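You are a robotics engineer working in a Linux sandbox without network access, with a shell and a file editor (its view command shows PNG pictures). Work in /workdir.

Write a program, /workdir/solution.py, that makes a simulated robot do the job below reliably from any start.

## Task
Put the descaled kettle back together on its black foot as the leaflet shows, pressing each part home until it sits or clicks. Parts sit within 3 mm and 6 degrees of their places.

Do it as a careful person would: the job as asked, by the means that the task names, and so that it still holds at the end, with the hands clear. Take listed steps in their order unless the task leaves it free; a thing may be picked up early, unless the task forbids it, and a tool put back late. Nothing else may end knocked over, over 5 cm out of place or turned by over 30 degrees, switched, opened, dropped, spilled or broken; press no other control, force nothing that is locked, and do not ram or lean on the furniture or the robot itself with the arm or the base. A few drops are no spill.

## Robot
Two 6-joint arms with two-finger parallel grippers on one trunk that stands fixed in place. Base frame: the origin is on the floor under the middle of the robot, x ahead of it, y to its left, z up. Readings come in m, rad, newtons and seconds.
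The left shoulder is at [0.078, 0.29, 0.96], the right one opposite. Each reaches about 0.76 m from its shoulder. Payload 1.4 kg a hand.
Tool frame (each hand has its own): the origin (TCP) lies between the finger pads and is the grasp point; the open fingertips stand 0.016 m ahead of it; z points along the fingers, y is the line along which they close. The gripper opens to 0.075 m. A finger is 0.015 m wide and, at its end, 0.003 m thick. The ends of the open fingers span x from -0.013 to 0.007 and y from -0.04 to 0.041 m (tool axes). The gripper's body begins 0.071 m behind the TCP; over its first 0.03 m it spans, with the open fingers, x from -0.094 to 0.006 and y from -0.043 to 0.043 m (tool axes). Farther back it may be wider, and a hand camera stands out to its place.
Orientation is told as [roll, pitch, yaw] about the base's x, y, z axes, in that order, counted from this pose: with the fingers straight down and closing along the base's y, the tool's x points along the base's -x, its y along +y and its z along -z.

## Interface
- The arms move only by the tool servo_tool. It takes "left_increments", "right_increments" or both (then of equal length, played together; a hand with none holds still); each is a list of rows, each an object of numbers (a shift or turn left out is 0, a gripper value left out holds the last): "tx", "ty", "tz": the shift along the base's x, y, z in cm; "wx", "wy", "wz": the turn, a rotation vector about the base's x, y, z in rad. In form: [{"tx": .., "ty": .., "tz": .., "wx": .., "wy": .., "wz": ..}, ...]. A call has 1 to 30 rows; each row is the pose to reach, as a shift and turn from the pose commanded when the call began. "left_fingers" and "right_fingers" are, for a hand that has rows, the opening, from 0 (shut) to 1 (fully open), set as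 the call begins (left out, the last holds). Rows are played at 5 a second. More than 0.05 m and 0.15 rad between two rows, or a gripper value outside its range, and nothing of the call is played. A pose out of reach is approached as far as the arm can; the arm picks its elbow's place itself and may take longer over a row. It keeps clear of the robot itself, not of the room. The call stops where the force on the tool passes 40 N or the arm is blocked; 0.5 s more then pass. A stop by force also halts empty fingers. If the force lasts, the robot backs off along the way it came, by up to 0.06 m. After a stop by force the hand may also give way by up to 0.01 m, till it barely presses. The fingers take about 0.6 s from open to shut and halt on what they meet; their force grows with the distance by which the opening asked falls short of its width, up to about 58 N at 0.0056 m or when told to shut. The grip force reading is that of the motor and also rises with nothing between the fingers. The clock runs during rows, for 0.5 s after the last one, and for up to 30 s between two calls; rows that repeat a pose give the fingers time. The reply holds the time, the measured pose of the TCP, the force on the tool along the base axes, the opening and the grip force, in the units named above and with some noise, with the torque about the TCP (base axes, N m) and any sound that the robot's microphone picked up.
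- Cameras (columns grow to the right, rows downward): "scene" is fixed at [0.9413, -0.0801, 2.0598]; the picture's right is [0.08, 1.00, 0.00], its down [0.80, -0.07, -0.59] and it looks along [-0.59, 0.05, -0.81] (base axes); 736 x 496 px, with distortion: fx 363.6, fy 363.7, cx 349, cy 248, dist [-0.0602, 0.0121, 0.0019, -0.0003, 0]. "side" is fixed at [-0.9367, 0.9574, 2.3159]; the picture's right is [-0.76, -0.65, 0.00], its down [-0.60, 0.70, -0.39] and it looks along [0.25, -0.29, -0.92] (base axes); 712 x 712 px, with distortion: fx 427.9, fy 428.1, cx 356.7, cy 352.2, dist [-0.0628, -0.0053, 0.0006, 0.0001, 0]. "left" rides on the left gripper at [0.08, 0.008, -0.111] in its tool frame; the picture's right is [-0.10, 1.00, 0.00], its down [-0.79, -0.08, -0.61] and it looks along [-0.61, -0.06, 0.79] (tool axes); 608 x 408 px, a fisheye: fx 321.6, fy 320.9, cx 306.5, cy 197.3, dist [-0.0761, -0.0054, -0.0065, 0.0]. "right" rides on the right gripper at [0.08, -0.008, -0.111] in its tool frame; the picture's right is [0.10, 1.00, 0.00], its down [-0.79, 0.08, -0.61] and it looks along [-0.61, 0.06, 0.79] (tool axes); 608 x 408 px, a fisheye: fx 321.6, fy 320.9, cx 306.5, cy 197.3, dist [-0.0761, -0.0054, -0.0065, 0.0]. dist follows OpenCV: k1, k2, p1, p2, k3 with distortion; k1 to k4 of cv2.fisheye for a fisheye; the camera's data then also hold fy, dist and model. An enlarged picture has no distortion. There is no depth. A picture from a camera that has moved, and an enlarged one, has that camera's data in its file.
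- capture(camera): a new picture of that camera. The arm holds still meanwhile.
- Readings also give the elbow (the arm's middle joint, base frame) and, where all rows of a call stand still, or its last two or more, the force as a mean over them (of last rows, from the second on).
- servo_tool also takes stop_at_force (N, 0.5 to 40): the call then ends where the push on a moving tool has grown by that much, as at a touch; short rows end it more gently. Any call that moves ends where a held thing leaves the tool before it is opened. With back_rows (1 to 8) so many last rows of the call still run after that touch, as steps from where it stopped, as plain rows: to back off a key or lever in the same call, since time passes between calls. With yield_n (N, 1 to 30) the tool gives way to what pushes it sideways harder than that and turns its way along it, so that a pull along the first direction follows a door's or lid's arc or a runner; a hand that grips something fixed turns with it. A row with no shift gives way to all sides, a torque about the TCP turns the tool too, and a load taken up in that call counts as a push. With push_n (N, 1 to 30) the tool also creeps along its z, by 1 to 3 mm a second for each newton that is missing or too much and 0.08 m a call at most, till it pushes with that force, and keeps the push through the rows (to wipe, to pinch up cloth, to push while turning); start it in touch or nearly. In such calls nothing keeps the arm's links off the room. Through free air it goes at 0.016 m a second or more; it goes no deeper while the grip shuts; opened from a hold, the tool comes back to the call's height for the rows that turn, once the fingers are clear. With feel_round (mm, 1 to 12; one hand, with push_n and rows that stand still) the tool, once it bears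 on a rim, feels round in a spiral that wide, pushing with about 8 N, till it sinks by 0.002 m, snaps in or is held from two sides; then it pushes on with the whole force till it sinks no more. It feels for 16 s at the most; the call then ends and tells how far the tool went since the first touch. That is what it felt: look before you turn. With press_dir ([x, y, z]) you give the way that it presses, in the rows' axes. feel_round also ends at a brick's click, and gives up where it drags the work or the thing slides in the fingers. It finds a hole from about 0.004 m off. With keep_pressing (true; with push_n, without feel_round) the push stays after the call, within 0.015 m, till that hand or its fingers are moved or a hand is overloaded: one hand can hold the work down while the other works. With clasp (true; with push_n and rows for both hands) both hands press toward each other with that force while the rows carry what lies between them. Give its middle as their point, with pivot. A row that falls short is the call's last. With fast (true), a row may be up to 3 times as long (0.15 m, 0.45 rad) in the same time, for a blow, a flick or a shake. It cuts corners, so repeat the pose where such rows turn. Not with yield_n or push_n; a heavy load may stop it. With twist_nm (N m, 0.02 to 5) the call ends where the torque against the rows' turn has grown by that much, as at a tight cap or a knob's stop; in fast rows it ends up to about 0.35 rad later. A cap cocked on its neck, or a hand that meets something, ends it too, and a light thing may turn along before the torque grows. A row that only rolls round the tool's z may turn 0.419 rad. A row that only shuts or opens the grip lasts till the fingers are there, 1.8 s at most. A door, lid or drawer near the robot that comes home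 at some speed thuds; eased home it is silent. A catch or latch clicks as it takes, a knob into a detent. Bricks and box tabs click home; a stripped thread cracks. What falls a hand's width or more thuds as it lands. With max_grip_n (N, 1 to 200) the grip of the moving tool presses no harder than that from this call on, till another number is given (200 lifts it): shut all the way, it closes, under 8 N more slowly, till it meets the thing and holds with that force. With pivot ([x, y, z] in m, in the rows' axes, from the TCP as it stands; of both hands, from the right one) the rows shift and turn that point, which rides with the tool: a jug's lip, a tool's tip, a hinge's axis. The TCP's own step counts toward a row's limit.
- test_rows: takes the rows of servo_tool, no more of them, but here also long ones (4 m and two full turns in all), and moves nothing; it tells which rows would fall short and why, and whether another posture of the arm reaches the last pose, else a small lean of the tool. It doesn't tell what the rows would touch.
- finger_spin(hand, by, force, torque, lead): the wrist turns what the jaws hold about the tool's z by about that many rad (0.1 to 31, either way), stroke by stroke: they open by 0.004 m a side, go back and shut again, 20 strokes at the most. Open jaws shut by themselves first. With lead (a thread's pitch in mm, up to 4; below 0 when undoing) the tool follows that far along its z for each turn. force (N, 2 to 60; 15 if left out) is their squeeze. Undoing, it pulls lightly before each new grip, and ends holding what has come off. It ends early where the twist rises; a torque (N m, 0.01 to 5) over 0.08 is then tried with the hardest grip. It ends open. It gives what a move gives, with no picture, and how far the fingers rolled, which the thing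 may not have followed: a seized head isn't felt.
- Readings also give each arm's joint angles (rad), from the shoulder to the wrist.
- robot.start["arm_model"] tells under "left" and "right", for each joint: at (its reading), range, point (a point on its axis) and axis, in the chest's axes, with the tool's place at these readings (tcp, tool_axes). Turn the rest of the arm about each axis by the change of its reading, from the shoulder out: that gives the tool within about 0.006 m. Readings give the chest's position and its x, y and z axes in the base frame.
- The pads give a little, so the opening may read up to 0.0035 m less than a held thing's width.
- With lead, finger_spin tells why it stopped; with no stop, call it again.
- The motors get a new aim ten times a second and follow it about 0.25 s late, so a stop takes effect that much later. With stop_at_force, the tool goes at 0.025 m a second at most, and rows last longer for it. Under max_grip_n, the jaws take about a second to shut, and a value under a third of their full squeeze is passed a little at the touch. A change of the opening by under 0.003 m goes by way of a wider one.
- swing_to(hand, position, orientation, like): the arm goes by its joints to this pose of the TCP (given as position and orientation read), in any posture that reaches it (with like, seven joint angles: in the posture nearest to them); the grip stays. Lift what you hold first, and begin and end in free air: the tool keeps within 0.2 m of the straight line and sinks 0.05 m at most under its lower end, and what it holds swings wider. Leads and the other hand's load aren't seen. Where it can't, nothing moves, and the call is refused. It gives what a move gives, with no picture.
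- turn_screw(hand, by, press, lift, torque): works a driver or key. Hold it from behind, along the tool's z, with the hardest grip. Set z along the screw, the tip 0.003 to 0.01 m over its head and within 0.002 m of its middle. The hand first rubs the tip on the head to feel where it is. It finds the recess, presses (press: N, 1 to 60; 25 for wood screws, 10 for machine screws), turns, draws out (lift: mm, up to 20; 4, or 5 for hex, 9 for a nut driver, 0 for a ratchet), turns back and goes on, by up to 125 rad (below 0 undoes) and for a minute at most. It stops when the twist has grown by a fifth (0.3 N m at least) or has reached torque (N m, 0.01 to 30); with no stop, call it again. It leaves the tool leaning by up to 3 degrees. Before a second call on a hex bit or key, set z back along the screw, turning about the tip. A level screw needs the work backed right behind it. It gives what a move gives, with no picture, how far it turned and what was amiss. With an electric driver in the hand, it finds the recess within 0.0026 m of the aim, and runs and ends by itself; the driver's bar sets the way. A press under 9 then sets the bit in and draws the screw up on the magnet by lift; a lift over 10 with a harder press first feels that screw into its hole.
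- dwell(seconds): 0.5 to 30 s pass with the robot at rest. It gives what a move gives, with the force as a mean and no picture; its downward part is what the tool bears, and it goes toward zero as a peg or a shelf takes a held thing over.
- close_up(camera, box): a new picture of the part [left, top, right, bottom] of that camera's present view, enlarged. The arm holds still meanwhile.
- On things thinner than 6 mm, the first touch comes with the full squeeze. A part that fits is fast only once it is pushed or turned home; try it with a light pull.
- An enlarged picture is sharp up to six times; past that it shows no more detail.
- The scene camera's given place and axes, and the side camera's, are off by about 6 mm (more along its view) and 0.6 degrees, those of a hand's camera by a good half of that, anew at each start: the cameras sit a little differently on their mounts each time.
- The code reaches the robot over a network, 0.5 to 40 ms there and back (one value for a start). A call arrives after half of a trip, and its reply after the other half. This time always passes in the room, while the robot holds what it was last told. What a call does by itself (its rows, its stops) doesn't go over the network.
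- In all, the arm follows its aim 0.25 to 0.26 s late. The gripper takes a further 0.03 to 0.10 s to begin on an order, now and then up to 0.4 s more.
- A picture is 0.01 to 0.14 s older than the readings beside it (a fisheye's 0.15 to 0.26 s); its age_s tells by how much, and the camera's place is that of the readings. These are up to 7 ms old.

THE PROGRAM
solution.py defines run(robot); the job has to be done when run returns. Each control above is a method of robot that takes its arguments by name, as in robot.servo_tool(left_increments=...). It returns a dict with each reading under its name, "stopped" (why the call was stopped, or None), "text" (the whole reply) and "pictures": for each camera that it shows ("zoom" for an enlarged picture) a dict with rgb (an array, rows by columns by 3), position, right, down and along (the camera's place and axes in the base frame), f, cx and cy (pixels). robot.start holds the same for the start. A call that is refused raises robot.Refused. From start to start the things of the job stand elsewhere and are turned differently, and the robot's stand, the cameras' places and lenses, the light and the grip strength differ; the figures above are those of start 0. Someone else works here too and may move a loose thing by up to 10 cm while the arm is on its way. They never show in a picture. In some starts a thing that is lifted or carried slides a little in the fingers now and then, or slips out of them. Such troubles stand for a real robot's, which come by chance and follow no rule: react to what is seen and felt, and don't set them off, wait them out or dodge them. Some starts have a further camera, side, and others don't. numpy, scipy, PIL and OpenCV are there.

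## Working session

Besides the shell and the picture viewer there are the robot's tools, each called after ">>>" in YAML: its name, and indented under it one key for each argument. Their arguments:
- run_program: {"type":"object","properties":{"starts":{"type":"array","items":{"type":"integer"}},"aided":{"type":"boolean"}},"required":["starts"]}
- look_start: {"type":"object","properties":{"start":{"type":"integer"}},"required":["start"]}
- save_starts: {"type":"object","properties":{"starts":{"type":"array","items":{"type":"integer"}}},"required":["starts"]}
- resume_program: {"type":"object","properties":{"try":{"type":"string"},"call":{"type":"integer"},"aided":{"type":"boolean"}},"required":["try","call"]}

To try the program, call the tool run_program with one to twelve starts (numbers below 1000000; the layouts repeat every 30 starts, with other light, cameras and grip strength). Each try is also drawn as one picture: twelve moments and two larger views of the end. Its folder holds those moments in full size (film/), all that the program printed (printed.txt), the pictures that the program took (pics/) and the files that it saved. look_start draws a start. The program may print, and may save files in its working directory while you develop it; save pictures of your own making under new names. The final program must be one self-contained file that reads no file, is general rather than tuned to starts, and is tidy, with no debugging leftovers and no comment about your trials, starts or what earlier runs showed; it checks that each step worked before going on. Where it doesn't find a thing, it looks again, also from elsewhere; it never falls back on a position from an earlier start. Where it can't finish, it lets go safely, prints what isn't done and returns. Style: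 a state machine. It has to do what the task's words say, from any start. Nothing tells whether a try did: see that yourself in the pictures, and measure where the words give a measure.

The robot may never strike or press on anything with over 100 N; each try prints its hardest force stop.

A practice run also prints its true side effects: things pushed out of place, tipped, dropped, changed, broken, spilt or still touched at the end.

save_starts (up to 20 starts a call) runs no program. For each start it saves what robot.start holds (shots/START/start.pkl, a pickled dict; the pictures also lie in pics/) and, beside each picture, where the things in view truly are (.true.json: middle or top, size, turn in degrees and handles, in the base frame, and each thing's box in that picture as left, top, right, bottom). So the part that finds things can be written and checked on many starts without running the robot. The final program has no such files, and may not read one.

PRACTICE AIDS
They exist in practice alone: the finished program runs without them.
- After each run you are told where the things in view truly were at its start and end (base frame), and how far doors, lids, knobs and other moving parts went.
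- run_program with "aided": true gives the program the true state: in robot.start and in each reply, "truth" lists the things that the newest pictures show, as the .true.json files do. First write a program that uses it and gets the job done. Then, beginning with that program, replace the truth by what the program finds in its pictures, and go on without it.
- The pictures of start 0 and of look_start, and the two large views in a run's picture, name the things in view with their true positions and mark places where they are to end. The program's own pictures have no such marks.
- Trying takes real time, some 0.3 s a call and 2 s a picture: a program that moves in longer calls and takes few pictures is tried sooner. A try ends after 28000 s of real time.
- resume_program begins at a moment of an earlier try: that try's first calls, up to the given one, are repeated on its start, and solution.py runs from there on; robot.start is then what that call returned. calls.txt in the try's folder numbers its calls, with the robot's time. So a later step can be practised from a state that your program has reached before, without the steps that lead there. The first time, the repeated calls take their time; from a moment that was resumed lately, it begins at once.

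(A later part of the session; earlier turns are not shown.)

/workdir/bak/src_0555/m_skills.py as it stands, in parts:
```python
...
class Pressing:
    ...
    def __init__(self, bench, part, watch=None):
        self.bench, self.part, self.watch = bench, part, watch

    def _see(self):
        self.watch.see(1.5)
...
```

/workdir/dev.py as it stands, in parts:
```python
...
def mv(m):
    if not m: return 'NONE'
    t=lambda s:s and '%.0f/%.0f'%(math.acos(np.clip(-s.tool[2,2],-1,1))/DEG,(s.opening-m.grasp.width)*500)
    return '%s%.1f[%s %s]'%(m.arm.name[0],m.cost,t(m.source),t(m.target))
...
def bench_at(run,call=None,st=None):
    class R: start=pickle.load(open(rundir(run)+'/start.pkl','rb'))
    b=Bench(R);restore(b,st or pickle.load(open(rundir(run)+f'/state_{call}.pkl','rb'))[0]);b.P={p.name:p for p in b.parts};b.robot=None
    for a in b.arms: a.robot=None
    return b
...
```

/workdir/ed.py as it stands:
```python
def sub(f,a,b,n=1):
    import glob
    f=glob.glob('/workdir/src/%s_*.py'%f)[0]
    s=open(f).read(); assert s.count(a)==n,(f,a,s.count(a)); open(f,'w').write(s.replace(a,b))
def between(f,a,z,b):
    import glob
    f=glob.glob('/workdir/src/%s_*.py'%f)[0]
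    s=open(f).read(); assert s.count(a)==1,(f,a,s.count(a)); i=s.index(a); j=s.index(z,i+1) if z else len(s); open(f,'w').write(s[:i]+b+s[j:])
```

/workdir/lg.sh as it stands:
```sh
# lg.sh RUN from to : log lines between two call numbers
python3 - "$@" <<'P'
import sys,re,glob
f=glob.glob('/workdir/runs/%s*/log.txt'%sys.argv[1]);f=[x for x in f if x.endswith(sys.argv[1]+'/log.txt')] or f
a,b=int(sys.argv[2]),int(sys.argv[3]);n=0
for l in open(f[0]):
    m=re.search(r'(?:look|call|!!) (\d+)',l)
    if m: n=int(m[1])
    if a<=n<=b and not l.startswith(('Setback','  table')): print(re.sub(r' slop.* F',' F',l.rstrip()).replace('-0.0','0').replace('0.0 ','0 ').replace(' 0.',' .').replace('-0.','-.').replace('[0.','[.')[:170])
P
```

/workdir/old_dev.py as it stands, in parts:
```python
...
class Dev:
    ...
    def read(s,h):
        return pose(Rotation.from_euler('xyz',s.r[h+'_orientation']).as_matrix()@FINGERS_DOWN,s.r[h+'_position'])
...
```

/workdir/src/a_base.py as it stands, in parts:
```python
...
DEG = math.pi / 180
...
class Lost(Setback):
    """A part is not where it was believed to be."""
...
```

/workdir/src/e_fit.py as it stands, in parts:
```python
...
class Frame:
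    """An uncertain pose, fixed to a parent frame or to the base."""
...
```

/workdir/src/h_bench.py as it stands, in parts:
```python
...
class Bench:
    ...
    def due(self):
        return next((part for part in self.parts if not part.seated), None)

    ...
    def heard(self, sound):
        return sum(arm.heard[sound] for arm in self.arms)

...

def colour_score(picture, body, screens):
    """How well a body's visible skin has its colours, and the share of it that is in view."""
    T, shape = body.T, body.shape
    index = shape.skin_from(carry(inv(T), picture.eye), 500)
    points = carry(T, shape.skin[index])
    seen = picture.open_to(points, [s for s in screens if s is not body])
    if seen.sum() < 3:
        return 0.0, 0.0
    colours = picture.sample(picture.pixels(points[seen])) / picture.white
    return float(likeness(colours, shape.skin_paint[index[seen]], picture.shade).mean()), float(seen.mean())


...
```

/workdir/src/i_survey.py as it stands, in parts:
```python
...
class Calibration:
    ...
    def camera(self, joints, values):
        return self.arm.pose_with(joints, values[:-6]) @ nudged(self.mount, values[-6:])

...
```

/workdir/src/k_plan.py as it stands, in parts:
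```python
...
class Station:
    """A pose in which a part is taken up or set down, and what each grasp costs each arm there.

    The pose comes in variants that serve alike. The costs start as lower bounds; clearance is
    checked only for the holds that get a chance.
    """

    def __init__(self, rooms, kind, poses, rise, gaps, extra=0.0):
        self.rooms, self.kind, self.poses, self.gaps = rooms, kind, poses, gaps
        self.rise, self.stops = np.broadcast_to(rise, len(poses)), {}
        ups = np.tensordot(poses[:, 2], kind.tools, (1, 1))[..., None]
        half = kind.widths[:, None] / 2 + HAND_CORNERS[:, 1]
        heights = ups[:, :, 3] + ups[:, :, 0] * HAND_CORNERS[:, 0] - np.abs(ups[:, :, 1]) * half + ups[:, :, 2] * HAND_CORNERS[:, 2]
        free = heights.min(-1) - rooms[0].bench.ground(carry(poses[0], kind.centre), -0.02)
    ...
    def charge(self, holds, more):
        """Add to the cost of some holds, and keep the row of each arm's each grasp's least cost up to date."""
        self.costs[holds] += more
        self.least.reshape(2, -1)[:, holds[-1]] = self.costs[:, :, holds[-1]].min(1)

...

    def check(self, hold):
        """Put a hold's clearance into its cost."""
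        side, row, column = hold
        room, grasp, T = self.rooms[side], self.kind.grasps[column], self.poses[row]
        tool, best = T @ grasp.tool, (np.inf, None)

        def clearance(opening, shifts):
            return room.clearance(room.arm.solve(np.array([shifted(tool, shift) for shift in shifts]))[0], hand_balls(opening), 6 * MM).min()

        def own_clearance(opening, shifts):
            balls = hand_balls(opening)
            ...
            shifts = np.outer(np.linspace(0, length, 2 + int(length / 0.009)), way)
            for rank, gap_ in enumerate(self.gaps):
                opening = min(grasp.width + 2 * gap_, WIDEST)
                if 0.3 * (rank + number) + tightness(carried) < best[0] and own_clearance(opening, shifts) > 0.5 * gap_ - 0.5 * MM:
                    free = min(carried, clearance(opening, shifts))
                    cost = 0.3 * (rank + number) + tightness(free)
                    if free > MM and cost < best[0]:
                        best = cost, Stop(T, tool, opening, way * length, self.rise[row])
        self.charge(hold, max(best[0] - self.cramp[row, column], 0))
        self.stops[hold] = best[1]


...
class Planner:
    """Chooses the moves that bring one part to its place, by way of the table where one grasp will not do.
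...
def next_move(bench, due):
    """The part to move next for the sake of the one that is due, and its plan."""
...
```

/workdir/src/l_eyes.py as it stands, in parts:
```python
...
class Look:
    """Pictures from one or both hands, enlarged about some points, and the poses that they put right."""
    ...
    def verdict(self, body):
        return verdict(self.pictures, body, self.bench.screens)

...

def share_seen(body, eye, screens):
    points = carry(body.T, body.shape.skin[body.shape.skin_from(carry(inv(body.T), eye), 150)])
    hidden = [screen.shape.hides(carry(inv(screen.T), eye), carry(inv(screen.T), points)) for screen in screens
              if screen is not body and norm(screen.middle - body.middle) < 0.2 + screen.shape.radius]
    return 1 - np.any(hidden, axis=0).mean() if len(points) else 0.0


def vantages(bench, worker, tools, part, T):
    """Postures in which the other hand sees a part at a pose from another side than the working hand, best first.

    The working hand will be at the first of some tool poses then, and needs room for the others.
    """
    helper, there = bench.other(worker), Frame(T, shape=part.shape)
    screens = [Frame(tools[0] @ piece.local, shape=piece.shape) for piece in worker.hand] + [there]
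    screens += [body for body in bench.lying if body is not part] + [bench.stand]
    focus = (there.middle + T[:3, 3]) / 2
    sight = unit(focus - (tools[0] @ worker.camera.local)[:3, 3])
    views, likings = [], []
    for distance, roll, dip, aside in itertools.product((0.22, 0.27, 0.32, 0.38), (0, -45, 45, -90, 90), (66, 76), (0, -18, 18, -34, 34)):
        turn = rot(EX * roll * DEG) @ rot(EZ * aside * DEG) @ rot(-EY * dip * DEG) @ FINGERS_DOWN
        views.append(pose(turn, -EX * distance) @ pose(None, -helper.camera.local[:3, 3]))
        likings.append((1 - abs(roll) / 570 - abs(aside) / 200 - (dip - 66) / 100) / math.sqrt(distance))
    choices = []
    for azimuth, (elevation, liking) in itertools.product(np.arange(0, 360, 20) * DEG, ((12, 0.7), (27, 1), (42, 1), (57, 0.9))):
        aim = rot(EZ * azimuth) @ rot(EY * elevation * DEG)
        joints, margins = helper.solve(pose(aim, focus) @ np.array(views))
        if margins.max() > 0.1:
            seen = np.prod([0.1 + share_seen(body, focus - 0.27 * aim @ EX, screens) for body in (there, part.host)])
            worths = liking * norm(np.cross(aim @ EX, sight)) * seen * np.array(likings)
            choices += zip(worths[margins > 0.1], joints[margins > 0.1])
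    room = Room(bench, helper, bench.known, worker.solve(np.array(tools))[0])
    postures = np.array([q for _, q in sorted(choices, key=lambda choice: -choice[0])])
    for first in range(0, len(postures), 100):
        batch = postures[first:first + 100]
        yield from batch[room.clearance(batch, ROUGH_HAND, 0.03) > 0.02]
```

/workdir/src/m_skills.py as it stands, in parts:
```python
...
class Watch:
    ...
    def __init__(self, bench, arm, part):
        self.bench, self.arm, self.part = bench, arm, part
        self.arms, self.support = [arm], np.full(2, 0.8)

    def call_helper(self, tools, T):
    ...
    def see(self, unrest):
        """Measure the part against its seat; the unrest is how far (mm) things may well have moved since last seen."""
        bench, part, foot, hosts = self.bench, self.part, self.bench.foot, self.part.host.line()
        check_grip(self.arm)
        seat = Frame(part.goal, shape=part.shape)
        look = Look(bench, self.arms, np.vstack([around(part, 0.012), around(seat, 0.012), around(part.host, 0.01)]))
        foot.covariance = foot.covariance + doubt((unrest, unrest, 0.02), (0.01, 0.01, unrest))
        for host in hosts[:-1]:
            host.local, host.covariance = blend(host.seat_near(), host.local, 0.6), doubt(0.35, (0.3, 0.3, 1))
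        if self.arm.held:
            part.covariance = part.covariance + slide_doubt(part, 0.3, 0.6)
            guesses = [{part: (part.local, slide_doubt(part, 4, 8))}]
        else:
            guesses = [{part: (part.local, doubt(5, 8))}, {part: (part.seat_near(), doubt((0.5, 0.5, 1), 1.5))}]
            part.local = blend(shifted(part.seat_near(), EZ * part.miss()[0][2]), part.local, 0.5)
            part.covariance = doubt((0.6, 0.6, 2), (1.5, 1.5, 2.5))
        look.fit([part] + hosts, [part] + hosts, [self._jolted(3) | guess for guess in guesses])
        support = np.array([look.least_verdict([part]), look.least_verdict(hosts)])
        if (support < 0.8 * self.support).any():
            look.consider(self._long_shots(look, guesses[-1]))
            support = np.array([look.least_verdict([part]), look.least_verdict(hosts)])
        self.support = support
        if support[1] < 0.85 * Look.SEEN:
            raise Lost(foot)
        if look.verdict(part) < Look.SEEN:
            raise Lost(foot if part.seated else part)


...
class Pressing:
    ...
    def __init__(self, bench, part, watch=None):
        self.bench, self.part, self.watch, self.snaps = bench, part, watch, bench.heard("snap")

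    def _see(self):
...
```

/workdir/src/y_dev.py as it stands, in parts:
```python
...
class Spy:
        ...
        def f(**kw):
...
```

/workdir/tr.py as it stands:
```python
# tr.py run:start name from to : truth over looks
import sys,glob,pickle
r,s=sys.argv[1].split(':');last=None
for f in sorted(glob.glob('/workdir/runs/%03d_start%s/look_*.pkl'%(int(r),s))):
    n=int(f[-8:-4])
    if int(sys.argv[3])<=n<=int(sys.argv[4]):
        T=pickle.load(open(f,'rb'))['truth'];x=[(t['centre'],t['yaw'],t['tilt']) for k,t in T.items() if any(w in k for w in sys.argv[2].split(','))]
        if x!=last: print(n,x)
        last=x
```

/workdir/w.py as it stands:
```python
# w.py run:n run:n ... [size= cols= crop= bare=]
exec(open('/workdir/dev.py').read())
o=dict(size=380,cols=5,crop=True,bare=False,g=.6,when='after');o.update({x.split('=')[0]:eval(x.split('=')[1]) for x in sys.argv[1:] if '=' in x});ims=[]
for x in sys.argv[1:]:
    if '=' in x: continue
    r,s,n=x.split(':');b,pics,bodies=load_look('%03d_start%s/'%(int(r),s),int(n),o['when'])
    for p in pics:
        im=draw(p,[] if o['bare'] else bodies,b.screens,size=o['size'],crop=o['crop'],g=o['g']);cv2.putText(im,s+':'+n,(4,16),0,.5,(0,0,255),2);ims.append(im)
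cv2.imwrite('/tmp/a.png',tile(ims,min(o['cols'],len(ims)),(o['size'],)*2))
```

```bash
cd /workdir; grep -h "^!!" runs/028*/log.txt runs/026*/log.txt | sed 's/!! [0-9]* //; s/ < .*//' | sort | uniq -c | sort -rn; for s in 18 31 36 38 39; do n=$(grep "cap has slid" runs/028_start$s/log.txt | head -1 | cut -d' ' -f2); echo "-- $s"; sh lg.sh 028_start$s $((n-32)) $((n+3)) | grep -v "^==\|g[0-9]*/\(7\|11\)" | cut -c1-140| tail -9; done
```

```text
     14 the pilot lens is not where it was thought to be
     14 the first thermostat can be neither taken nor shoved
      8 the first thermostat lies otherwise than was thought
      7 the rocker cap has slid in the fingers
      7 the pilot lens lies otherwise than was thought
      7 the pilot lens can be neither taken nor shoved
      7 the first thermostat is not where it was thought to be
      6 the pilot lens has slid in the fingers
      6 the pilot lens does not go in
      4 the foot is not where it was thought to be
      3 the rocker cap lies otherwise than was thought
      3 the rocker cap is not where it was thought to be
      3 the control block lies otherwise than was thought
      2 the second thermostat lies otherwise than was thought
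      2 the seal ring has slid in the fingers
      2 the right arm is hindered by the other
      2 the knob lies otherwise than was thought
      2 the knob has slid in the fingers
      2 the jug has slid in the fingers
      1 the switch block lies otherwise than was thought
      1 the second thermostat is not where it was thought to be
      1 the rocker cap is not in its seat
      1 the right arm was stopped: stopped in row 8 (right hand): the held thing left the tool; the commanded pose is now the measured one
      1 the right arm was stopped: stopped in row 21 (right hand): the held thing left the tool; the commanded pose is now the measured one
      1 the right arm was stopped: stopped in row 1 (right hand): the force on the tool passed its limit at 40 N (the readings are from after the stop); the commanded pose is now the measured one
      1 the lid lies otherwise than was thought
      1 the lid is not where it was thought to be
      1 the left arm was stopped: stopped in row 7 (left hand): the held thing left the tool; the commanded pose is now the measured one
      1 the left arm is hindered by the other
      1 the heating plate has slid in the fingers
      1 the handle has slid in the fingers
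      1 the foot lies otherwise than was thought
      1 the first thermostat has slid in the fingers
      1 the control block has slid in the fingers
-- 18
  look 671 g0/4 .91 .45 .37 .21 free d [1.4 -.3 .5] [-.1 1.0 1.6] MISS [.7 .9 1.0] [-.8 .3 1.0] F -2.1
rocker cap r3.3[45/7 45/4] pinch [ .   .  14.3] pad [ .  . 11.] from [ .34 -.11  .74] to [.42 .07 .91] rise 16 call 673
  look 678 g0/3 .78 .52 .00 .00 free d [-.1 .6 .3] [.3 -.6 -.1] F 2.0
  look 679 g0/2 .90 free d [0 .1 -.4] [1.1 -.5 0] F 2.0
  look 683 g0/2 .79 free d [.5 .3 -.1] [-.5 0 -.5] F 2.5
  grip 21.1 force 34
  look 690 g2/3 .88 held d [-1.6 .4 5.8] [2.1 7.5 1.6] F -3.2
!! 690 the rocker cap has slid in the fingers < take take _see_held _check_hold
rocker cap r1.8[None 53/4] pinch [-1.18 15.9  22.33] pad [. . .] from [ .35 -.1   .76] to [.42 .07 .91] rise 16 call 691
-- 31
  look 1058 g0/3 .97 .32 .00 .00 free d [1.6 1.6 .3] [-1.2 .6 3.0] F -1.3
  look 1059 g0/2 .96 free d [-2.5 .6 1.0] [.1 -.6 3.3] F -1.3
  look 1062 g0/2 .83 free d [.1 .3 .0] [.7 -2.9 1.4] F 1.5
  grip 18.3 force 31
  look 1072 g0/3 .75 held d [-1.5 -.1 -.4] [.2 2.6 -.2] F -2.1
  look 1076 g2/3 .79 .78 .47 .38 held d [-.3 .2 -2.2] [-.6 -11.6 -.1] MISS [3.4 1.1 27.8] [10.9 -4.4 .7] F -1.8
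  look 1083 g0/3 .87 .83 .43 .33 held d [-.1 .2 .0] [.2 -.1 -.6] MISS [-1.3 -.1 10.7] [-.5 0 .5] F -1.0
!! 1084 the rocker cap has slid in the fingers < put_in put_in _enter _line_up _see _check_hold
rocker cap l3.3[None 20/4] pinch [ 3.76 -.21 22.87] pad [. . .] from [.43 .07 .93] to [.43 .07 .91] rise 16 call 1086
-- 36
rocker cap r1.9[25/7 27/4] pinch [ .   .  14.3] pad [ .  . 11.] from [ .36 -.24  .75] to [.41 .07 .91] rise 16 call 794
  look 799 g0/3 .91 .62 .64 free d [-.9 .4 0] [-.3 -1.3 .5] F 1.5
  look 800 g0/2 .93 free d [.6 -.5 .7] [-2.2 -2.0 .3] F 1.5
  look 804 g0/2 .57 free d [1.0 .1 -.3] [-.8 4.1 .4] F 1.6
  grip 18.2 force 32
  look 809 g0/3 .70 held d [1.9 .2 -.8] [.3 2.6 .1] F -3.1
  look 815 g2/3 .62 .85 .64 .77 held d [-3.0 0 .4] [.3 -19.6 -.7] MISS [.4 2.2 23.3] [17.8 -7.9 .9] F -.8
!! 815 the rocker cap has slid in the fingers < put_in bring _see _check_hold
rocker cap r3.6[None 22/4] pinch [-.22 -.3  21.91] pad [. . .] from [.41 .07 .93] to [.41 .07 .91] rise 16 call 818
-- 38
  look 713 g2/3 .96 .45 .00 free d [1.0 -.7 .0] [-.4 -1.2 -1.8] F -.8
  look 714 g0/2 .96 free d [-.7 .3 .7] [-.3 .7 .5] F -.8
  look 718 g1/2 .67 free d [-.5 .3 -.2] [5.0 4.4 .9] F 1.5
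  grip 18.2 force 30
  look 724 g0/3 .73 held d [0 .5 -.3] [.1 -6.0 -.6] F -2.2
  look 730 g0/3 .75 .83 .79 .82 held d [.5 -.1 -1.0] [.2 -.3 -.2] MISS [1.5 3.3 21.4] [.1 -.2 .7] F -.7
  look 733 g0/3 .76 .79 .83 .78 held d [.2 -.1 -.3] [.2 .1 .0] MISS [0 .1 10.7] [-.2 -.1 -.2] F 2.4
!! 734 the rocker cap has slid in the fingers < put_in put_in _enter _line_up _see _check_hold
rocker cap r2.4[None 21/4] pinch [-.82 -.61 23.52] pad [. . .] from [.44 .02 .92] to [.44 .02 .91] rise 16 call 737
-- 39
rocker cap r2.0[27/7 27/4] pinch [ .   .  14.3] pad [ .  . 11.] from [ .59 -.31  .75] to [.42 .07 .91] rise 16 call 699
  look 704 g0/3 .98 .89 .45 .57 free d [-.4 .1 -.1] [-.4 -.8 .1] F 2.2
  look 705 g0/2 .94 free d [-.2 -.2 .4] [.2 -.8 -.4] F 2.2
  look 709 g0/2 .54 free d [-.1 0 -.1] [0 5.0 -.2] F 1.1
  grip 17.8 force 30
  look 716 g1/3 .56 held d [1.1 .3 -.6] [-.1 2.9 .3] F -2.1
  look 721 g2/3 .86 .88 .65 .39 held d [-1.6 -.1 -.8] [.1 -7.6 .6] MISS [-3.5 -1.3 21.2] [6.2 -2.1 -.2] F -.9
!! 721 the rocker cap has slid in the fingers < put_in bring _see _check_hold
rocker cap r2.3[None 23/4] pinch [-1.12 08 25.37] pad [. . .] from [.41 .07 .93] to [.41 .07 .91] rise 16 call 723
```

```bash
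cd /workdir; cat > /tmp/e.py <<'E'
from ed import *
sub('m','''        self.arms, self.support = [arm], np.full(2, 0.8)
''','''        self.arms, self.support, self.snaps = [arm], np.full(2, 0.8), bench.heard("snap")
''')
sub('m','''        if look.verdict(part) < Look.SEEN:
            raise Lost(foot if part.seated else part)
''','''        if look.verdict(part) < Look.SEEN and not part.seated:
            raise Lost(part)
''')
sub('m','''        self.bench, self.part, self.watch, self.snaps = bench, part, watch, bench.heard("snap")
''','''        self.bench, self.part, self.watch = bench, part, watch
        self.snaps = watch.snaps if watch else bench.heard("snap")
''')
s=open('src/l_eyes.py').read();i=s.index('def share_seen');j=s.index('def vantages');fn=s[i:j]
sub('l',fn,'')
sub('h','def colour_score(',fn+'def colour_score(')
sub('k','''    checked only for the holds that get a chance.
''','''    checked only for the holds that get a chance, and so is the hand's view of a part that it takes.
''')
sub('k','''    def check(self, hold):
        """Put a hold's clearance into its cost."""
''','''    def _blindness(self, room, stop):
        """What it costs if other things hide the part from the hand's camera."""
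        if not stop or self.gaps is not Planner.TAKING:
            return 0.0
        eye, there = (stop.tool @ room.arm.camera.local)[:3, 3], Frame(stop.part, shape=self.kind.shape)
        seen = min(share_seen(there, eye + shift, room.bodies + room.bench.boards) for shift in (0, stop.way_off))
        return np.interp(seen, (0.25, 0.5, 0.9), (8, 2, 0))

    def check(self, hold):
        """Put a hold's clearance and view into its cost."""
''')
sub('k','''        self.charge(hold, max(best[0] - self.cramp[row, column], 0))
''','''        self.charge(hold, max(best[0] - self.cramp[row, column], 0) + self._blindness(room, best[1]))
''')
E
PYTHONPATH=. python3 /tmp/e.py; ls runs/028_start35/state_* | tr '\n' ' ' | sed 's/runs.028_start35.state_//g; s/.pkl//g'; echo;  ls runs/028_start18/state_7* | tr '\n' ' '| sed 's/runs.028_start18.state_//g; s/.pkl//g'; cat plan.sh plan.py; sed -n '/def hides/,/def /p' src/c_*.py
```

```text
1005 1007 1011 1014 1018 1022 1026 1041 1048 1050 1054 1057 1061 1065 1069 1084 114 132 162 164 179 181 185 199 211 213 217 231 244 246 250 264 276 278 298 304 307 315 330 347 349 367 394 396 412 436 438 456 486 488 506 537 539 54 556 586 588 606 618 633 657 666 682 708 710 733 756 778 78 809 817 841 86 863 87 872 890 903 905 922 937 945 947 951 957 964 980 987 989 993 999 
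700 726 740 751 755 764 768 77 773 777 789 793 (timeout 560 python3 plan.py 0 2 4 6 8 10 12 14 > /tmp/p0.txt 2>&1 & timeout 560 python3 plan.py 1 3 5 7 9 17 18 > /tmp/p1.txt 2>&1; wait); cat /tmp/p0.txt /tmp/p1.txt | sed 's/; /\n/g' | grep "site\|NONE\|rror\|line\|$1" | tr '\n' ';' | sed 's/;\([0-9]* site\)/\n\1/g' | sed 's/  */ /g' | cut -c1-330
exec(open('/workdir/dev.py').read())
def first(s):
    if s>9: return bench_of(s)
    n=min(int(f.split('_')[-1][:-4]) for f in glob.glob('/workdir/runs/023_start%d/state_*.pkl'%s));b=bench_at('023_start%d'%s,n)
    for a in b.arms: a.q=a.parked;a.flange.local=a.pose_at(a.q)
    return b
for s in map(int,sys.argv[1:]):
    t=time.time();b=first(s);b.site=choose_site(b);o=['%d site %s %.0f'%(s,b.site[:2,3],heading(b.site)/DEG)]
    for due in b.parts:
        for k in range(8):
            t0=time.time();p,(c,m,f)=next_move(b,due)
            if not m: o.append('%s NONE at %s up %s %.0fs'%(due.name,due.T[:3,3],due.T[2,:3],time.time()-t0));break
            if not f or m.cost>3.3: o.append('%s%s %s'%(p.kind.name,'' if f else '>%s/%.0f(%.1f %.0fs)'%(m.target.part[:2,3],math.acos(np.clip(m.target.part[2,2],-1,1))/DEG,c,time.time()-t0),mv(m)+(str(carry(inv(m.grasp.tool),m.grasp.point)[::2]/MM) if p.name=='handle' else '')))
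            p.local=m.target.tool@inv(inv(p.T)@m.source.tool)
            if f: break
        due.hang(due.host,due.goal if due.host else b.site);due.seated=True
    print('; '.join(o),'; site %.0fs %dMB'%(time.time()-t,__import__('resource').getrusage(0).ru_maxrss>>10),flush=True)
    def hides(self, eye, points, owners=None, slack=0.4 * MM):
        """Which points (own frame) the body hides from the eye."""
        rays = points - eye
        reach = np.linalg.norm(rays, axis=1)
        rays = rays / reach[:, None]
        hidden = np.zeros(len(points), bool)
        for index, (meets, data, middle, radius) in enumerate(self.solids):
            ahead = rays @ (middle - eye)
            near = ~hidden & (norm(middle - eye) ** 2 - ahead ** 2 < radius ** 2) & (ahead - radius < reach)
            if owners is not None and meets is self._meets_hull:
                near &= owners != index
            if near.any():
                hidden[near] = meets(data, eye, rays[near], reach[near] - slack)
        return hidden

    def contour(self, eye, index):
```

```bash
cd /workdir; cat > /tmp/t.py <<'E'
exec(open('/workdir/dev.py').read())
B=Station._blindness
for run,n in (('028_start35',937),('028_start35',162),('028_start18',740)):
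  for on in (0,1):
    Station._blindness=B if on else lambda *a:0
    b=bench_at(run,n);due=b.due
    t=time.time();p,(c,m,f)=next_move(b,due)
    print(run,n,due.name,p.name,p.middle,'%.1f'%c,mv(m),f,'%.1fs'%(time.time()-t),end=' ')
    if m:
        eye=(m.source.tool@m.arm.camera.local)[:3,3];print('z',m.source.tool[:3,2],'eye',eye,[round(share_seen(p,eye+s,b.fixtures),2) for s in (0,m.source.way_off)])
    else: print()
E
python3 /tmp/t.py
```

```text
028_start35 937 pilot lens pilot lens [ 0.68 -0.34  0.75] 3.2 r3.2[38/7 38/4] True 1.8s z [ 0.61 -0.09 -0.79] eye [ 0.54 -0.33  0.8 ] [np.float64(0.0), np.float64(0.0)]
028_start35 937 pilot lens pilot lens [ 0.68 -0.34  0.75] 5.1 r5.1[45/7 45/4] True 2.4s z [ 0.66  0.26 -0.7 ] eye [ 0.55 -0.41  0.79] [np.float64(0.76), np.float64(0.84)]
028_start35 162 control block control block [ 0.4  -0.05  0.76] 0.7 r0.7[10/7 10/4] True 0.3s z [ 0.16 -0.08 -0.98] eye [ 0.3  -0.02  0.87] [np.float64(0.87), np.float64(0.93)]
028_start35 162 control block control block [ 0.4  -0.05  0.76] 0.7 r0.7[0/7 0/4] True 0.3s z [ 0. -0. -1.] eye [ 0.32 -0.03  0.89] [np.float64(1.0), np.float64(1.0)]
028_start18 740 pilot lens pilot lens [ 0.59 -0.24  0.75] 2.2 r2.2[34/7 32/4] True 0.6s z [ 0.56 -0.02 -0.83] eye [ 0.45 -0.25  0.81] [np.float64(0.0), np.float64(0.04)]
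028_start18 740 pilot lens pilot lens [ 0.59 -0.24  0.75] 2.2 r2.2[34/7 32/4] True 0.6s z [ 0.55  0.12 -0.83] eye [ 0.46 -0.28  0.81] [np.float64(1.0), np.float64(1.0)]
```

```bash
cd /workdir; cat > /tmp/t.py <<'E'
exec(open('/workdir/dev.py').read())
for run in ('028_start30','028_start33'):
    n=min(int(f.split('_')[-1][:-4]) for f in glob.glob('/workdir/runs/%s/state_*.pkl'%run));b=bench_at(run,n)
    for p in b.parts:
        eyes=[p.middle+.15*np.array([math.cos(a)*math.cos(e),math.sin(a)*math.cos(e),math.sin(e)]) for e in (25*DEG,55*DEG) for a in np.arange(4)*math.pi/2]
        print(p.kind.name,' '.join('%.2f'%share_seen(p,e,b.fixtures) for e in eyes))
E
python3 /tmp/t.py; sed -n '/def skin_from/,/^$/p' src/c_*.py; grep -n "HOLDERS =" -A4 src/f_*.py
```

```text
foot 1.00 1.00 1.00 1.00 1.00 1.00 1.00 1.00
block 1.00 1.00 1.00 1.00 1.00 1.00 1.00 1.00
thermostat 0.98 0.98 1.00 1.00 1.00 1.00 1.00 1.00
thermostat 0.83 1.00 1.00 1.00 1.00 1.00 1.00 1.00
plate 0.71 1.00 1.00 1.00 1.00 1.00 1.00 1.00
seal 1.00 1.00 1.00 1.00 1.00 1.00 1.00 1.00
jug 1.00 1.00 1.00 1.00 1.00 1.00 1.00 1.00
pipe 0.79 0.79 0.75 0.76 0.77 0.85 0.80 0.80
filter 1.00 1.00 1.00 1.00 1.00 1.00 1.00 1.00
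gauge 0.77 0.82 0.80 0.81 0.82 0.85 0.85 0.86
handle 1.00 1.00 1.00 1.00 1.00 1.00 1.00 1.00
switch 1.00 0.98 1.00 1.00 1.00 1.00 1.00 1.00
cap 1.00 0.78 1.00 1.00 1.00 1.00 1.00 1.00
lens 1.00 1.00 1.00 0.86 1.00 1.00 1.00 1.00
lid 1.00 0.93 1.00 1.00 1.00 1.00 1.00 1.00
knob 1.00 0.81 1.00 1.00 1.00 1.00 1.00 1.00
foot 1.00 1.00 1.00 1.00 1.00 1.00 1.00 1.00
block 1.00 1.00 1.00 1.00 1.00 1.00 1.00 1.00
thermostat 0.94 1.00 1.00 1.00 1.00 1.00 1.00 1.00
thermostat 1.00 0.70 0.00 1.00 1.00 0.89 1.00 1.00
plate 1.00 1.00 1.00 1.00 1.00 1.00 1.00 1.00
seal 1.00 1.00 1.00 1.00 1.00 1.00 1.00 1.00
jug 1.00 1.00 1.00 1.00 1.00 1.00 1.00 1.00
pipe 0.77 0.79 0.75 0.76 0.81 0.87 0.80 0.84
filter 1.00 1.00 1.00 1.00 1.00 1.00 1.00 1.00
gauge 0.77 0.82 0.80 0.81 0.82 0.85 0.86 0.86
handle 1.00 1.00 1.00 1.00 1.00 1.00 1.00 1.00
switch 1.00 1.00 1.00 0.17 1.00 1.00 1.00 1.00
cap 1.00 0.84 1.00 1.00 1.00 1.00 1.00 1.00
lens 1.00 1.00 0.88 1.00 1.00 1.00 1.00 1.00
lid 1.00 1.00 1.00 1.00 1.00 1.00 1.00 1.00
knob 1.00 1.00 1.00 1.00 1.00 1.00 1.00 1.00
    def skin_from(self, eye, count):
        """Indices of skin points, out of about so many, that face the eye unhidden."""
        index = np.flatnonzero(self.skin_rank < count / len(self.skin))
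        index = index[(unit(eye - self.skin[index]) * self.normal[index]).sum(1) > 0.25]
        return index[~self.hides(eye, self.skin[index], self.skin_owner[index])]
110:HOLDERS = {"cap": (-125, 95, 8.5, 8.5, 7), "lens": (-125, 25, 7.7, 7.7, 7), "near thermostat": (-125, -40, 12, 12, 7),
111-           "far thermostat": (-65, -40, 12, 12, 7), "switch": (-60, 25, 9.5, 10.5, 8), "filter": (-50, 100, 21.5, 6.5, 14),
112-           "pipe": (25, 100, 10, 10, 18), "gauge": (5, 40, 11, 11, 20), "handle": (110, 77, 16, 13.5, 36)}
113-
114-
```

```bash
cd /workdir; PYTHONPATH=. python3 -c "
from ed import *
sub('k','(0.25, 0.5, 0.9), (8, 2, 0)','(0.25, 0.5, 0.8), (8, 1.5, 0)')"; sh lg.sh 028_start35 164 305 | grep -v "g[0-9]*/\(7\|11\)\|^==" | cut -c1-125; python3 tr.py 28:35 thermostat 160 300 | head; grep -n "^BOARD" src/*.py
```

```text
  look 164 g0/4 .83 .64 free d [.3 -.2 -.9] [-.5 .1 0] MISS [.3 .2 .0] [-.3 -.4 0] F -2.4
first thermostat r2.3[45/7 45/4] pinch [ .   .  15.5] pad [ .  . 11.] from [ .67 -.3   .75] to [ .38 05  .76] rise 16 call 16
  look 173 g0/3 .72 .92 .44 .00 free d [.7 -.4 .1] [-.1 -.2 .0] F 2.0
  look 177 g0/2 .55 free d [0 0 -.5] [1.5 9.0 .0] F 2.8
!! 179 the first thermostat lies otherwise than was thought < take take _check_place
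!! 185 the first thermostat is not where it was thought to be < choose check_table check_table
  search first thermostat 1 .56 (array([ .67, -.3 ,  .75]), array([07, 01,  1.  ])) call 199
first thermostat r2.7[41/7 45/4] pinch [ .   .  15.5] pad [ .  . 11.] from [ .67 -.3   .75] to [ .38 05  .76] rise 16 call 20
  look 206 g0/3 .70 .89 .48 .00 free d [1.2 -.3 .1] [0 -1.6 .0] F .9
  look 209 g0/2 .48 free d [.5 0 -.6] [1.6 8.8 -.1] F 1.1
!! 211 the first thermostat lies otherwise than was thought < take take _check_place
!! 217 the first thermostat is not where it was thought to be < choose check_table check_table
  search first thermostat 1 .51 (array([ .67, -.3 ,  .75]), array([08, 02,  1.  ])) call 231
first thermostat r3.1[40/7 45/4] pinch [ .   .  15.5] pad [ .  . 11.] from [ .67 -.3   .75] to [ .38 05  .76] rise 16 call 23
  look 238 g0/3 .75 .66 .37 .00 free d [1.8 -.7 .3] [.3 -1.9 0] F 1.6
  look 242 g0/2 .52 free d [1.8 0 -1.0] [.3 9.4 -.5] F 1.2
!! 244 the first thermostat lies otherwise than was thought < take take _check_place
!! 250 the first thermostat is not where it was thought to be < choose check_table check_table
  search first thermostat 1 .50 (array([ .67, -.3 ,  .75]), array([07, 02,  1.  ])) call 264
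first thermostat r3.5[42/7 45/4] pinch [ .   .  15.5] pad [ .  . 11.] from [ .67 -.3   .75] to [ .38 05  .76] rise 16 call 26
  look 271 g0/3 .74 .93 .49 .00 free d [1.1 -.3 .2] [.1 -1.8 .0] F 1.3
  look 274 g0/2 .48 free d [.7 -.1 -.7] [3.2 8.1 -.7] F 1.2
!! 276 the first thermostat lies otherwise than was thought < take take _check_place
first thermostat r4.0[41/7 52/4] pinch [ .   .  15.5] pad [ .  . 11.] from [ .67 -.3   .75] to [ .38 05  .76] rise 16 call 28
  look 285 g0/3 .55 .93 .50 .00 free d [.1 0 -.1] [-.6 -.6 .2] F .8
  look 288 g0/2 .52 free d [.3 -.1 -.3] [.4 2.7 .0] F 1.2
  grip 17.8 force 35
  look 298 g0/3 .45 held d [.6 .5 -.3] [-.7 2.4 .7] F -1.9
  look 304 g2/3 .68 .79 .68 held d [-2.3 -.6 -1.9] [.5 -15.2 -.2] MISS [-.5 -4.6 21.6] [14.2 -3.6 .1] F 2.2
!! 304 the first thermostat has slid in the fingers < put_in bring _see _check_hold
164 [([0.67, -0.295, 0.757], -148.0, 0)]
298 [([0.669, -0.294, 0.772], -148.0, 1)]
src/f_parts.py:109:BOARD = (160, 135, 8)
```

```bash
cd /workdir; sed -n 1,145p src/y_dev.py | sed -n '/def frames_of/,$p' | head -120; grep -n "SLOP" src/g_*.py
```

```text
def frames_of(b):
    F = {'rack': b.boards[0], 'board': b.boards[1]}
    F.update({p.name: p for p in b.parts})
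    for a in b.arms: F.update({a.name + k: f for k, f in dict(flange=a.flange, tool=a.tool, camera=a.camera, f0=a.fingers[0], f1=a.fingers[1]).items()})
    return F
PLAIN = (int, float, bool, str, np.ndarray, np.floating, np.bool_, type(None), Counter)
def state_of(b):
    F = frames_of(b); N = {id(f): k for k, f in F.items()}
    S = {k: ({x: v for x, v in vars(f).items() if isinstance(v, PLAIN) and x not in ('seat', 'parent', 'shape', 'host')}, N.get(id(f.parent))) for k, f in F.items()}
    A = [({x: v for x, v in vars(a).items() if isinstance(v, PLAIN) and x != 'held'}, {k: v for k, v in a.reply.items() if k != 'pictures'}, a.held and a.held.name) for a in b.arms]
    for x, a in zip(A, b.arms): x[0]['_lag'] = vars(a.lag)
    return pickle.loads(pickle.dumps((S, A, dict(site=b.site, spurned={p.name: p.spurned for p in b.parts}))))
def restore(b, st):
    F = frames_of(b)
    for k, (v, par) in st[0].items(): vars(F[k]).update(v); F[k].parent = F.get(par)
    if len(st) > 2:
        b.site = st[2]['site']
        for p in b.parts: p.spurned = st[2]['spurned'][p.name]
    for a, (v, r, h) in zip(b.arms, st[1]): vars(a).update(v); a.reply = r; a.held = F.get(h); vars(a.lag).update(v.get('_lag', {}))
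def save(b, tag, **more):
    print('== %s  call %d  t %.0f cpu %.0f MB %d' % (tag, b.robot.n, b.robot.t, time.process_time(), resource.getrusage(0).ru_maxrss / 1024), flush=True)
    pickle.dump((state_of(b), more), open('state_%d.pkl' % b.robot.n, 'wb'))
def resume(robot, run, call):
    spy = Spy(robot, call); spy.start = pickle.load(open('/workdir/runs/%s/start.pkl' % run, 'rb'))
    pickle.dump(spy.start, open('start.pkl', 'wb'))
    b = Bench(spy); st, more = pickle.load(open('/workdir/runs/%s/state_%d.pkl' % (run, call), 'rb')); restore(b, st)
    return b, more
def fresh(robot):
    pickle.dump(robot.start, open('start.pkl', 'wb'))
    return Bench(Spy(robot))
_look = Look.__init__; _fit = Look.consider
def look_init(s, bench, arms, *a, **k):
    _look(s, bench, arms, *a, **k); s.n = bench.robot.n; s.names = [x.name for x in arms]; s.state0 = state_of(bench); dump(s, [])
def dump(s, bodies):
    pics = [(n, cv2.imencode('.jpg', p.levels[0], [1, 95, cv2.IMWRITE_JPEG_SAMPLING_FACTOR, cv2.IMWRITE_JPEG_SAMPLING_FACTOR_444])[1], vars(p.lens)) for n, p in zip(s.names, s.pictures)]
    pickle.dump(dict(pics=pics, before=s.state0, after=state_of(s.bench), bodies=[getattr(b, 'name', 'rack') for b in bodies], truth=s.bench.robot.truth), open('look_%04d.pkl' % s.n, 'wb'))
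def look_fit(s, *a, **k):
    bodies = s.bodies; p = bodies[0]; T0 = s.before.get(p, [p.local])[0]
    r = _fit(s, *a, **k); dump(s, bodies); sh, tu = gap(T0, p.local)
    text = '  look %d g%d/%d %s %s' % (s.n, np.argmax([x[0] for x in s.results]), len(s.results), ' '.join('%.2f' % s.verdict(b) for b in bodies[:4]), 'held' if p.parent is not None and p.parent.shape is None else 'free')
    text += ' d %s %s' % (f1(sh / MM), f1(tu / DEG))
    if len(bodies) > 1 and getattr(p, 'host', None) is bodies[1] and s.bench.rack not in bodies: text += ' MISS %s %s' % (f1(p.miss()[0] / MM), f1(p.miss()[1] / DEG))
    print(text, 'slop', ' '.join(f1(t.local[:3, 3] / MM) for t in s.tools), 'F', [x for x in s.bench.arms if x.name == s.names[0]][0].force[2], flush=True)
    return r
def f1(v): return '[' + ' '.join('%.1f' % x for x in v) + ']'
Look.__init__ = look_init; Look.consider = look_fit

def mv(m):
    if not m: return 'NONE'
    t=lambda s:s and '%.0f/%.0f'%(math.acos(np.clip(-s.tool[2,2],-1,1))/DEG,(s.opening-m.grasp.width)*500)
    return '%s%.1f[%s %s] pinch %s pad %s'%(m.arm.name[0],m.cost,t(m.source),t(m.target),m.grasp.point/MM,carry(inv(m.grasp.tool),m.grasp.point)/MM)
_hinit = Handling.__init__
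def hinit(h, b, p, m):
    print(p.name, mv(m), 'from', p.T[:3, 3], 'to', m.target.part[:3, 3], 'rise %.0f' % (m.target.rise / MM), 'call', b.robot.n, flush=True); _hinit(h, b, p, m)
Handling.__init__ = hinit
VERBOSE = [0]
_follow = Arm.follow
def follow(a, path, *x, **k):
    q0 = a.q; _follow(a, path, *x, **k); T = a.pose_at(path[-1])
    if VERBOSE[0]: print('    move', a.name[0], ''.join(str(j + 1) for j in range(6) if abs(path[-1][j] - q0[j]) > 1e-5).ljust(6), f1(gap(T, a.flange.T)[0] / MM), '%.1f' % (norm(gap(T, a.flange.T)[1]) / DEG), 'Fz', a.force[2], *(a.lag.values.T * 1e3).round(0).astype(int))
Arm.follow = follow
_sf = Arm.set_fingers
def sf(a, w, **k):
    _sf(a, w, **k)
    if w is None: print('  grip %.1f force %.0f' % (a.width / MM, a.reply[a.name + '_grasp_force']))
Arm.set_fingers = sf

_bear = Arm.bear
def bear(a, T, f, *x, **k):
    _bear(a, T, f, *x, **k); print('  bear %.0f: Fz %.1f short %s' % (abs(f[2]), a.force[2], f1(gap(T, a.tool.T)[0] / MM)))
Arm.bear = bear
_sway = Arm.sway
def sway(a, T, *x):
    _sway(a, T, *x); print('  rub: Fz %.1f short %s' % (a.force[2], f1(gap(T, a.tool.T)[0] / MM)))
Arm.sway = sway

def _wrap_state(name):
    f = getattr(Job, name)
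    def g(j):
        if name in ('choose', 'put_in', 'press', 'mend', 'recover', 'inspect'): save(j.bench, name.upper() + ' ' + (j.bench.due.name if j.bench.due else ''), scene=j.surveyor.scene.local)
        try: return f(j)
        except Setback as e:
            print('!!', j.bench.robot.n, e, '<', ' '.join(x.name for x in traceback.extract_tb(e.__traceback__)[1:]), flush=True); raise
    setattr(Job, name, g)
for _s in State:
    if _s is not State.END: _wrap_state(_s.name.lower())
_search = Survey.search
def search(sv, part, scans, *a):
    r = _search(sv, part, scans, *a)
    if sv.bench.site is not None or r[0] < .52: print('  search', part.name, len(scans), '%.2f' % r[0], r[1] is not None and (r[1][:3, 3], r[1][2, :3]), 'call', sv.bench.robot.n)
    return r
Survey.search = search
def job_from(robot, run, call):
    b, more = resume(robot, run, call); j = Job.__new__(Job); B = Bench.__new__; Bench_ = globals()['Bench']
    globals()['Bench'] = lambda r: b; j.__init__(b.robot); globals()['Bench'] = Bench_
    j.surveyor.scene.local = more['scene']; j.surveyed = True
    return j
def quiet(f):
    out = sys.stdout; sys.stdout = open('log.txt', 'w', buffering=1)
    try: f()
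    except TimeoutError: print('TIME')
    except Exception: print('!! CRASH', traceback.format_exc()[-700:])
    finally:
        sys.stdout = out; L = open('log.txt').read().split('\n')
        print('\n'.join([l[:150] for l in L if l.startswith('!!')][:14] + L[-2:]))

_verdict = verdict
def check_table(s, _f=Search.check_table):
    o = []
    def v(pics, p, sc): x = _verdict(pics, p, sc); o.append('%s %.0f/%.0f' % (p.kind.name[:4], 100 * x, 100 * p.last_sight[1])); return x
    globals()['verdict'] = v
    try: _f(s)
    finally: globals()['verdict'] = _verdict; print('  table', ' '.join(o))
Search.check_table = check_table
def start_number(robot):
    for f in glob.glob('/workdir/shots/*/start.pkl'):
        if np.allclose(pickle.load(open(f, 'rb'))['pictures']['scene']['position'], robot.start['pictures']['scene']['position'], atol=1e-3): return int(f.split('/')[-2])
def only(job, names):
    b = job.bench; keep = [p for p in b.parts if p.kind.name in names.split()]
    b.parts = keep + [p for p in b.parts if p not in keep]
72:    SLOP = doubt(2, 0.35)
87:        self.tool = Frame(np.eye(4), self.flange, self.SLOP)
153:        self.tool.covariance = 0.92 * kept ** 2 * (self.tool.covariance - self.SLOP) + self.SLOP
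209:            self.tool.covariance = self.SLOP
```

```bash
cd /workdir; python3 w.py 28:39:705 28:39:709 28:39:716 28:36:804 28:38:718 28:35:209 cols=3
```

```text
(no output)
```

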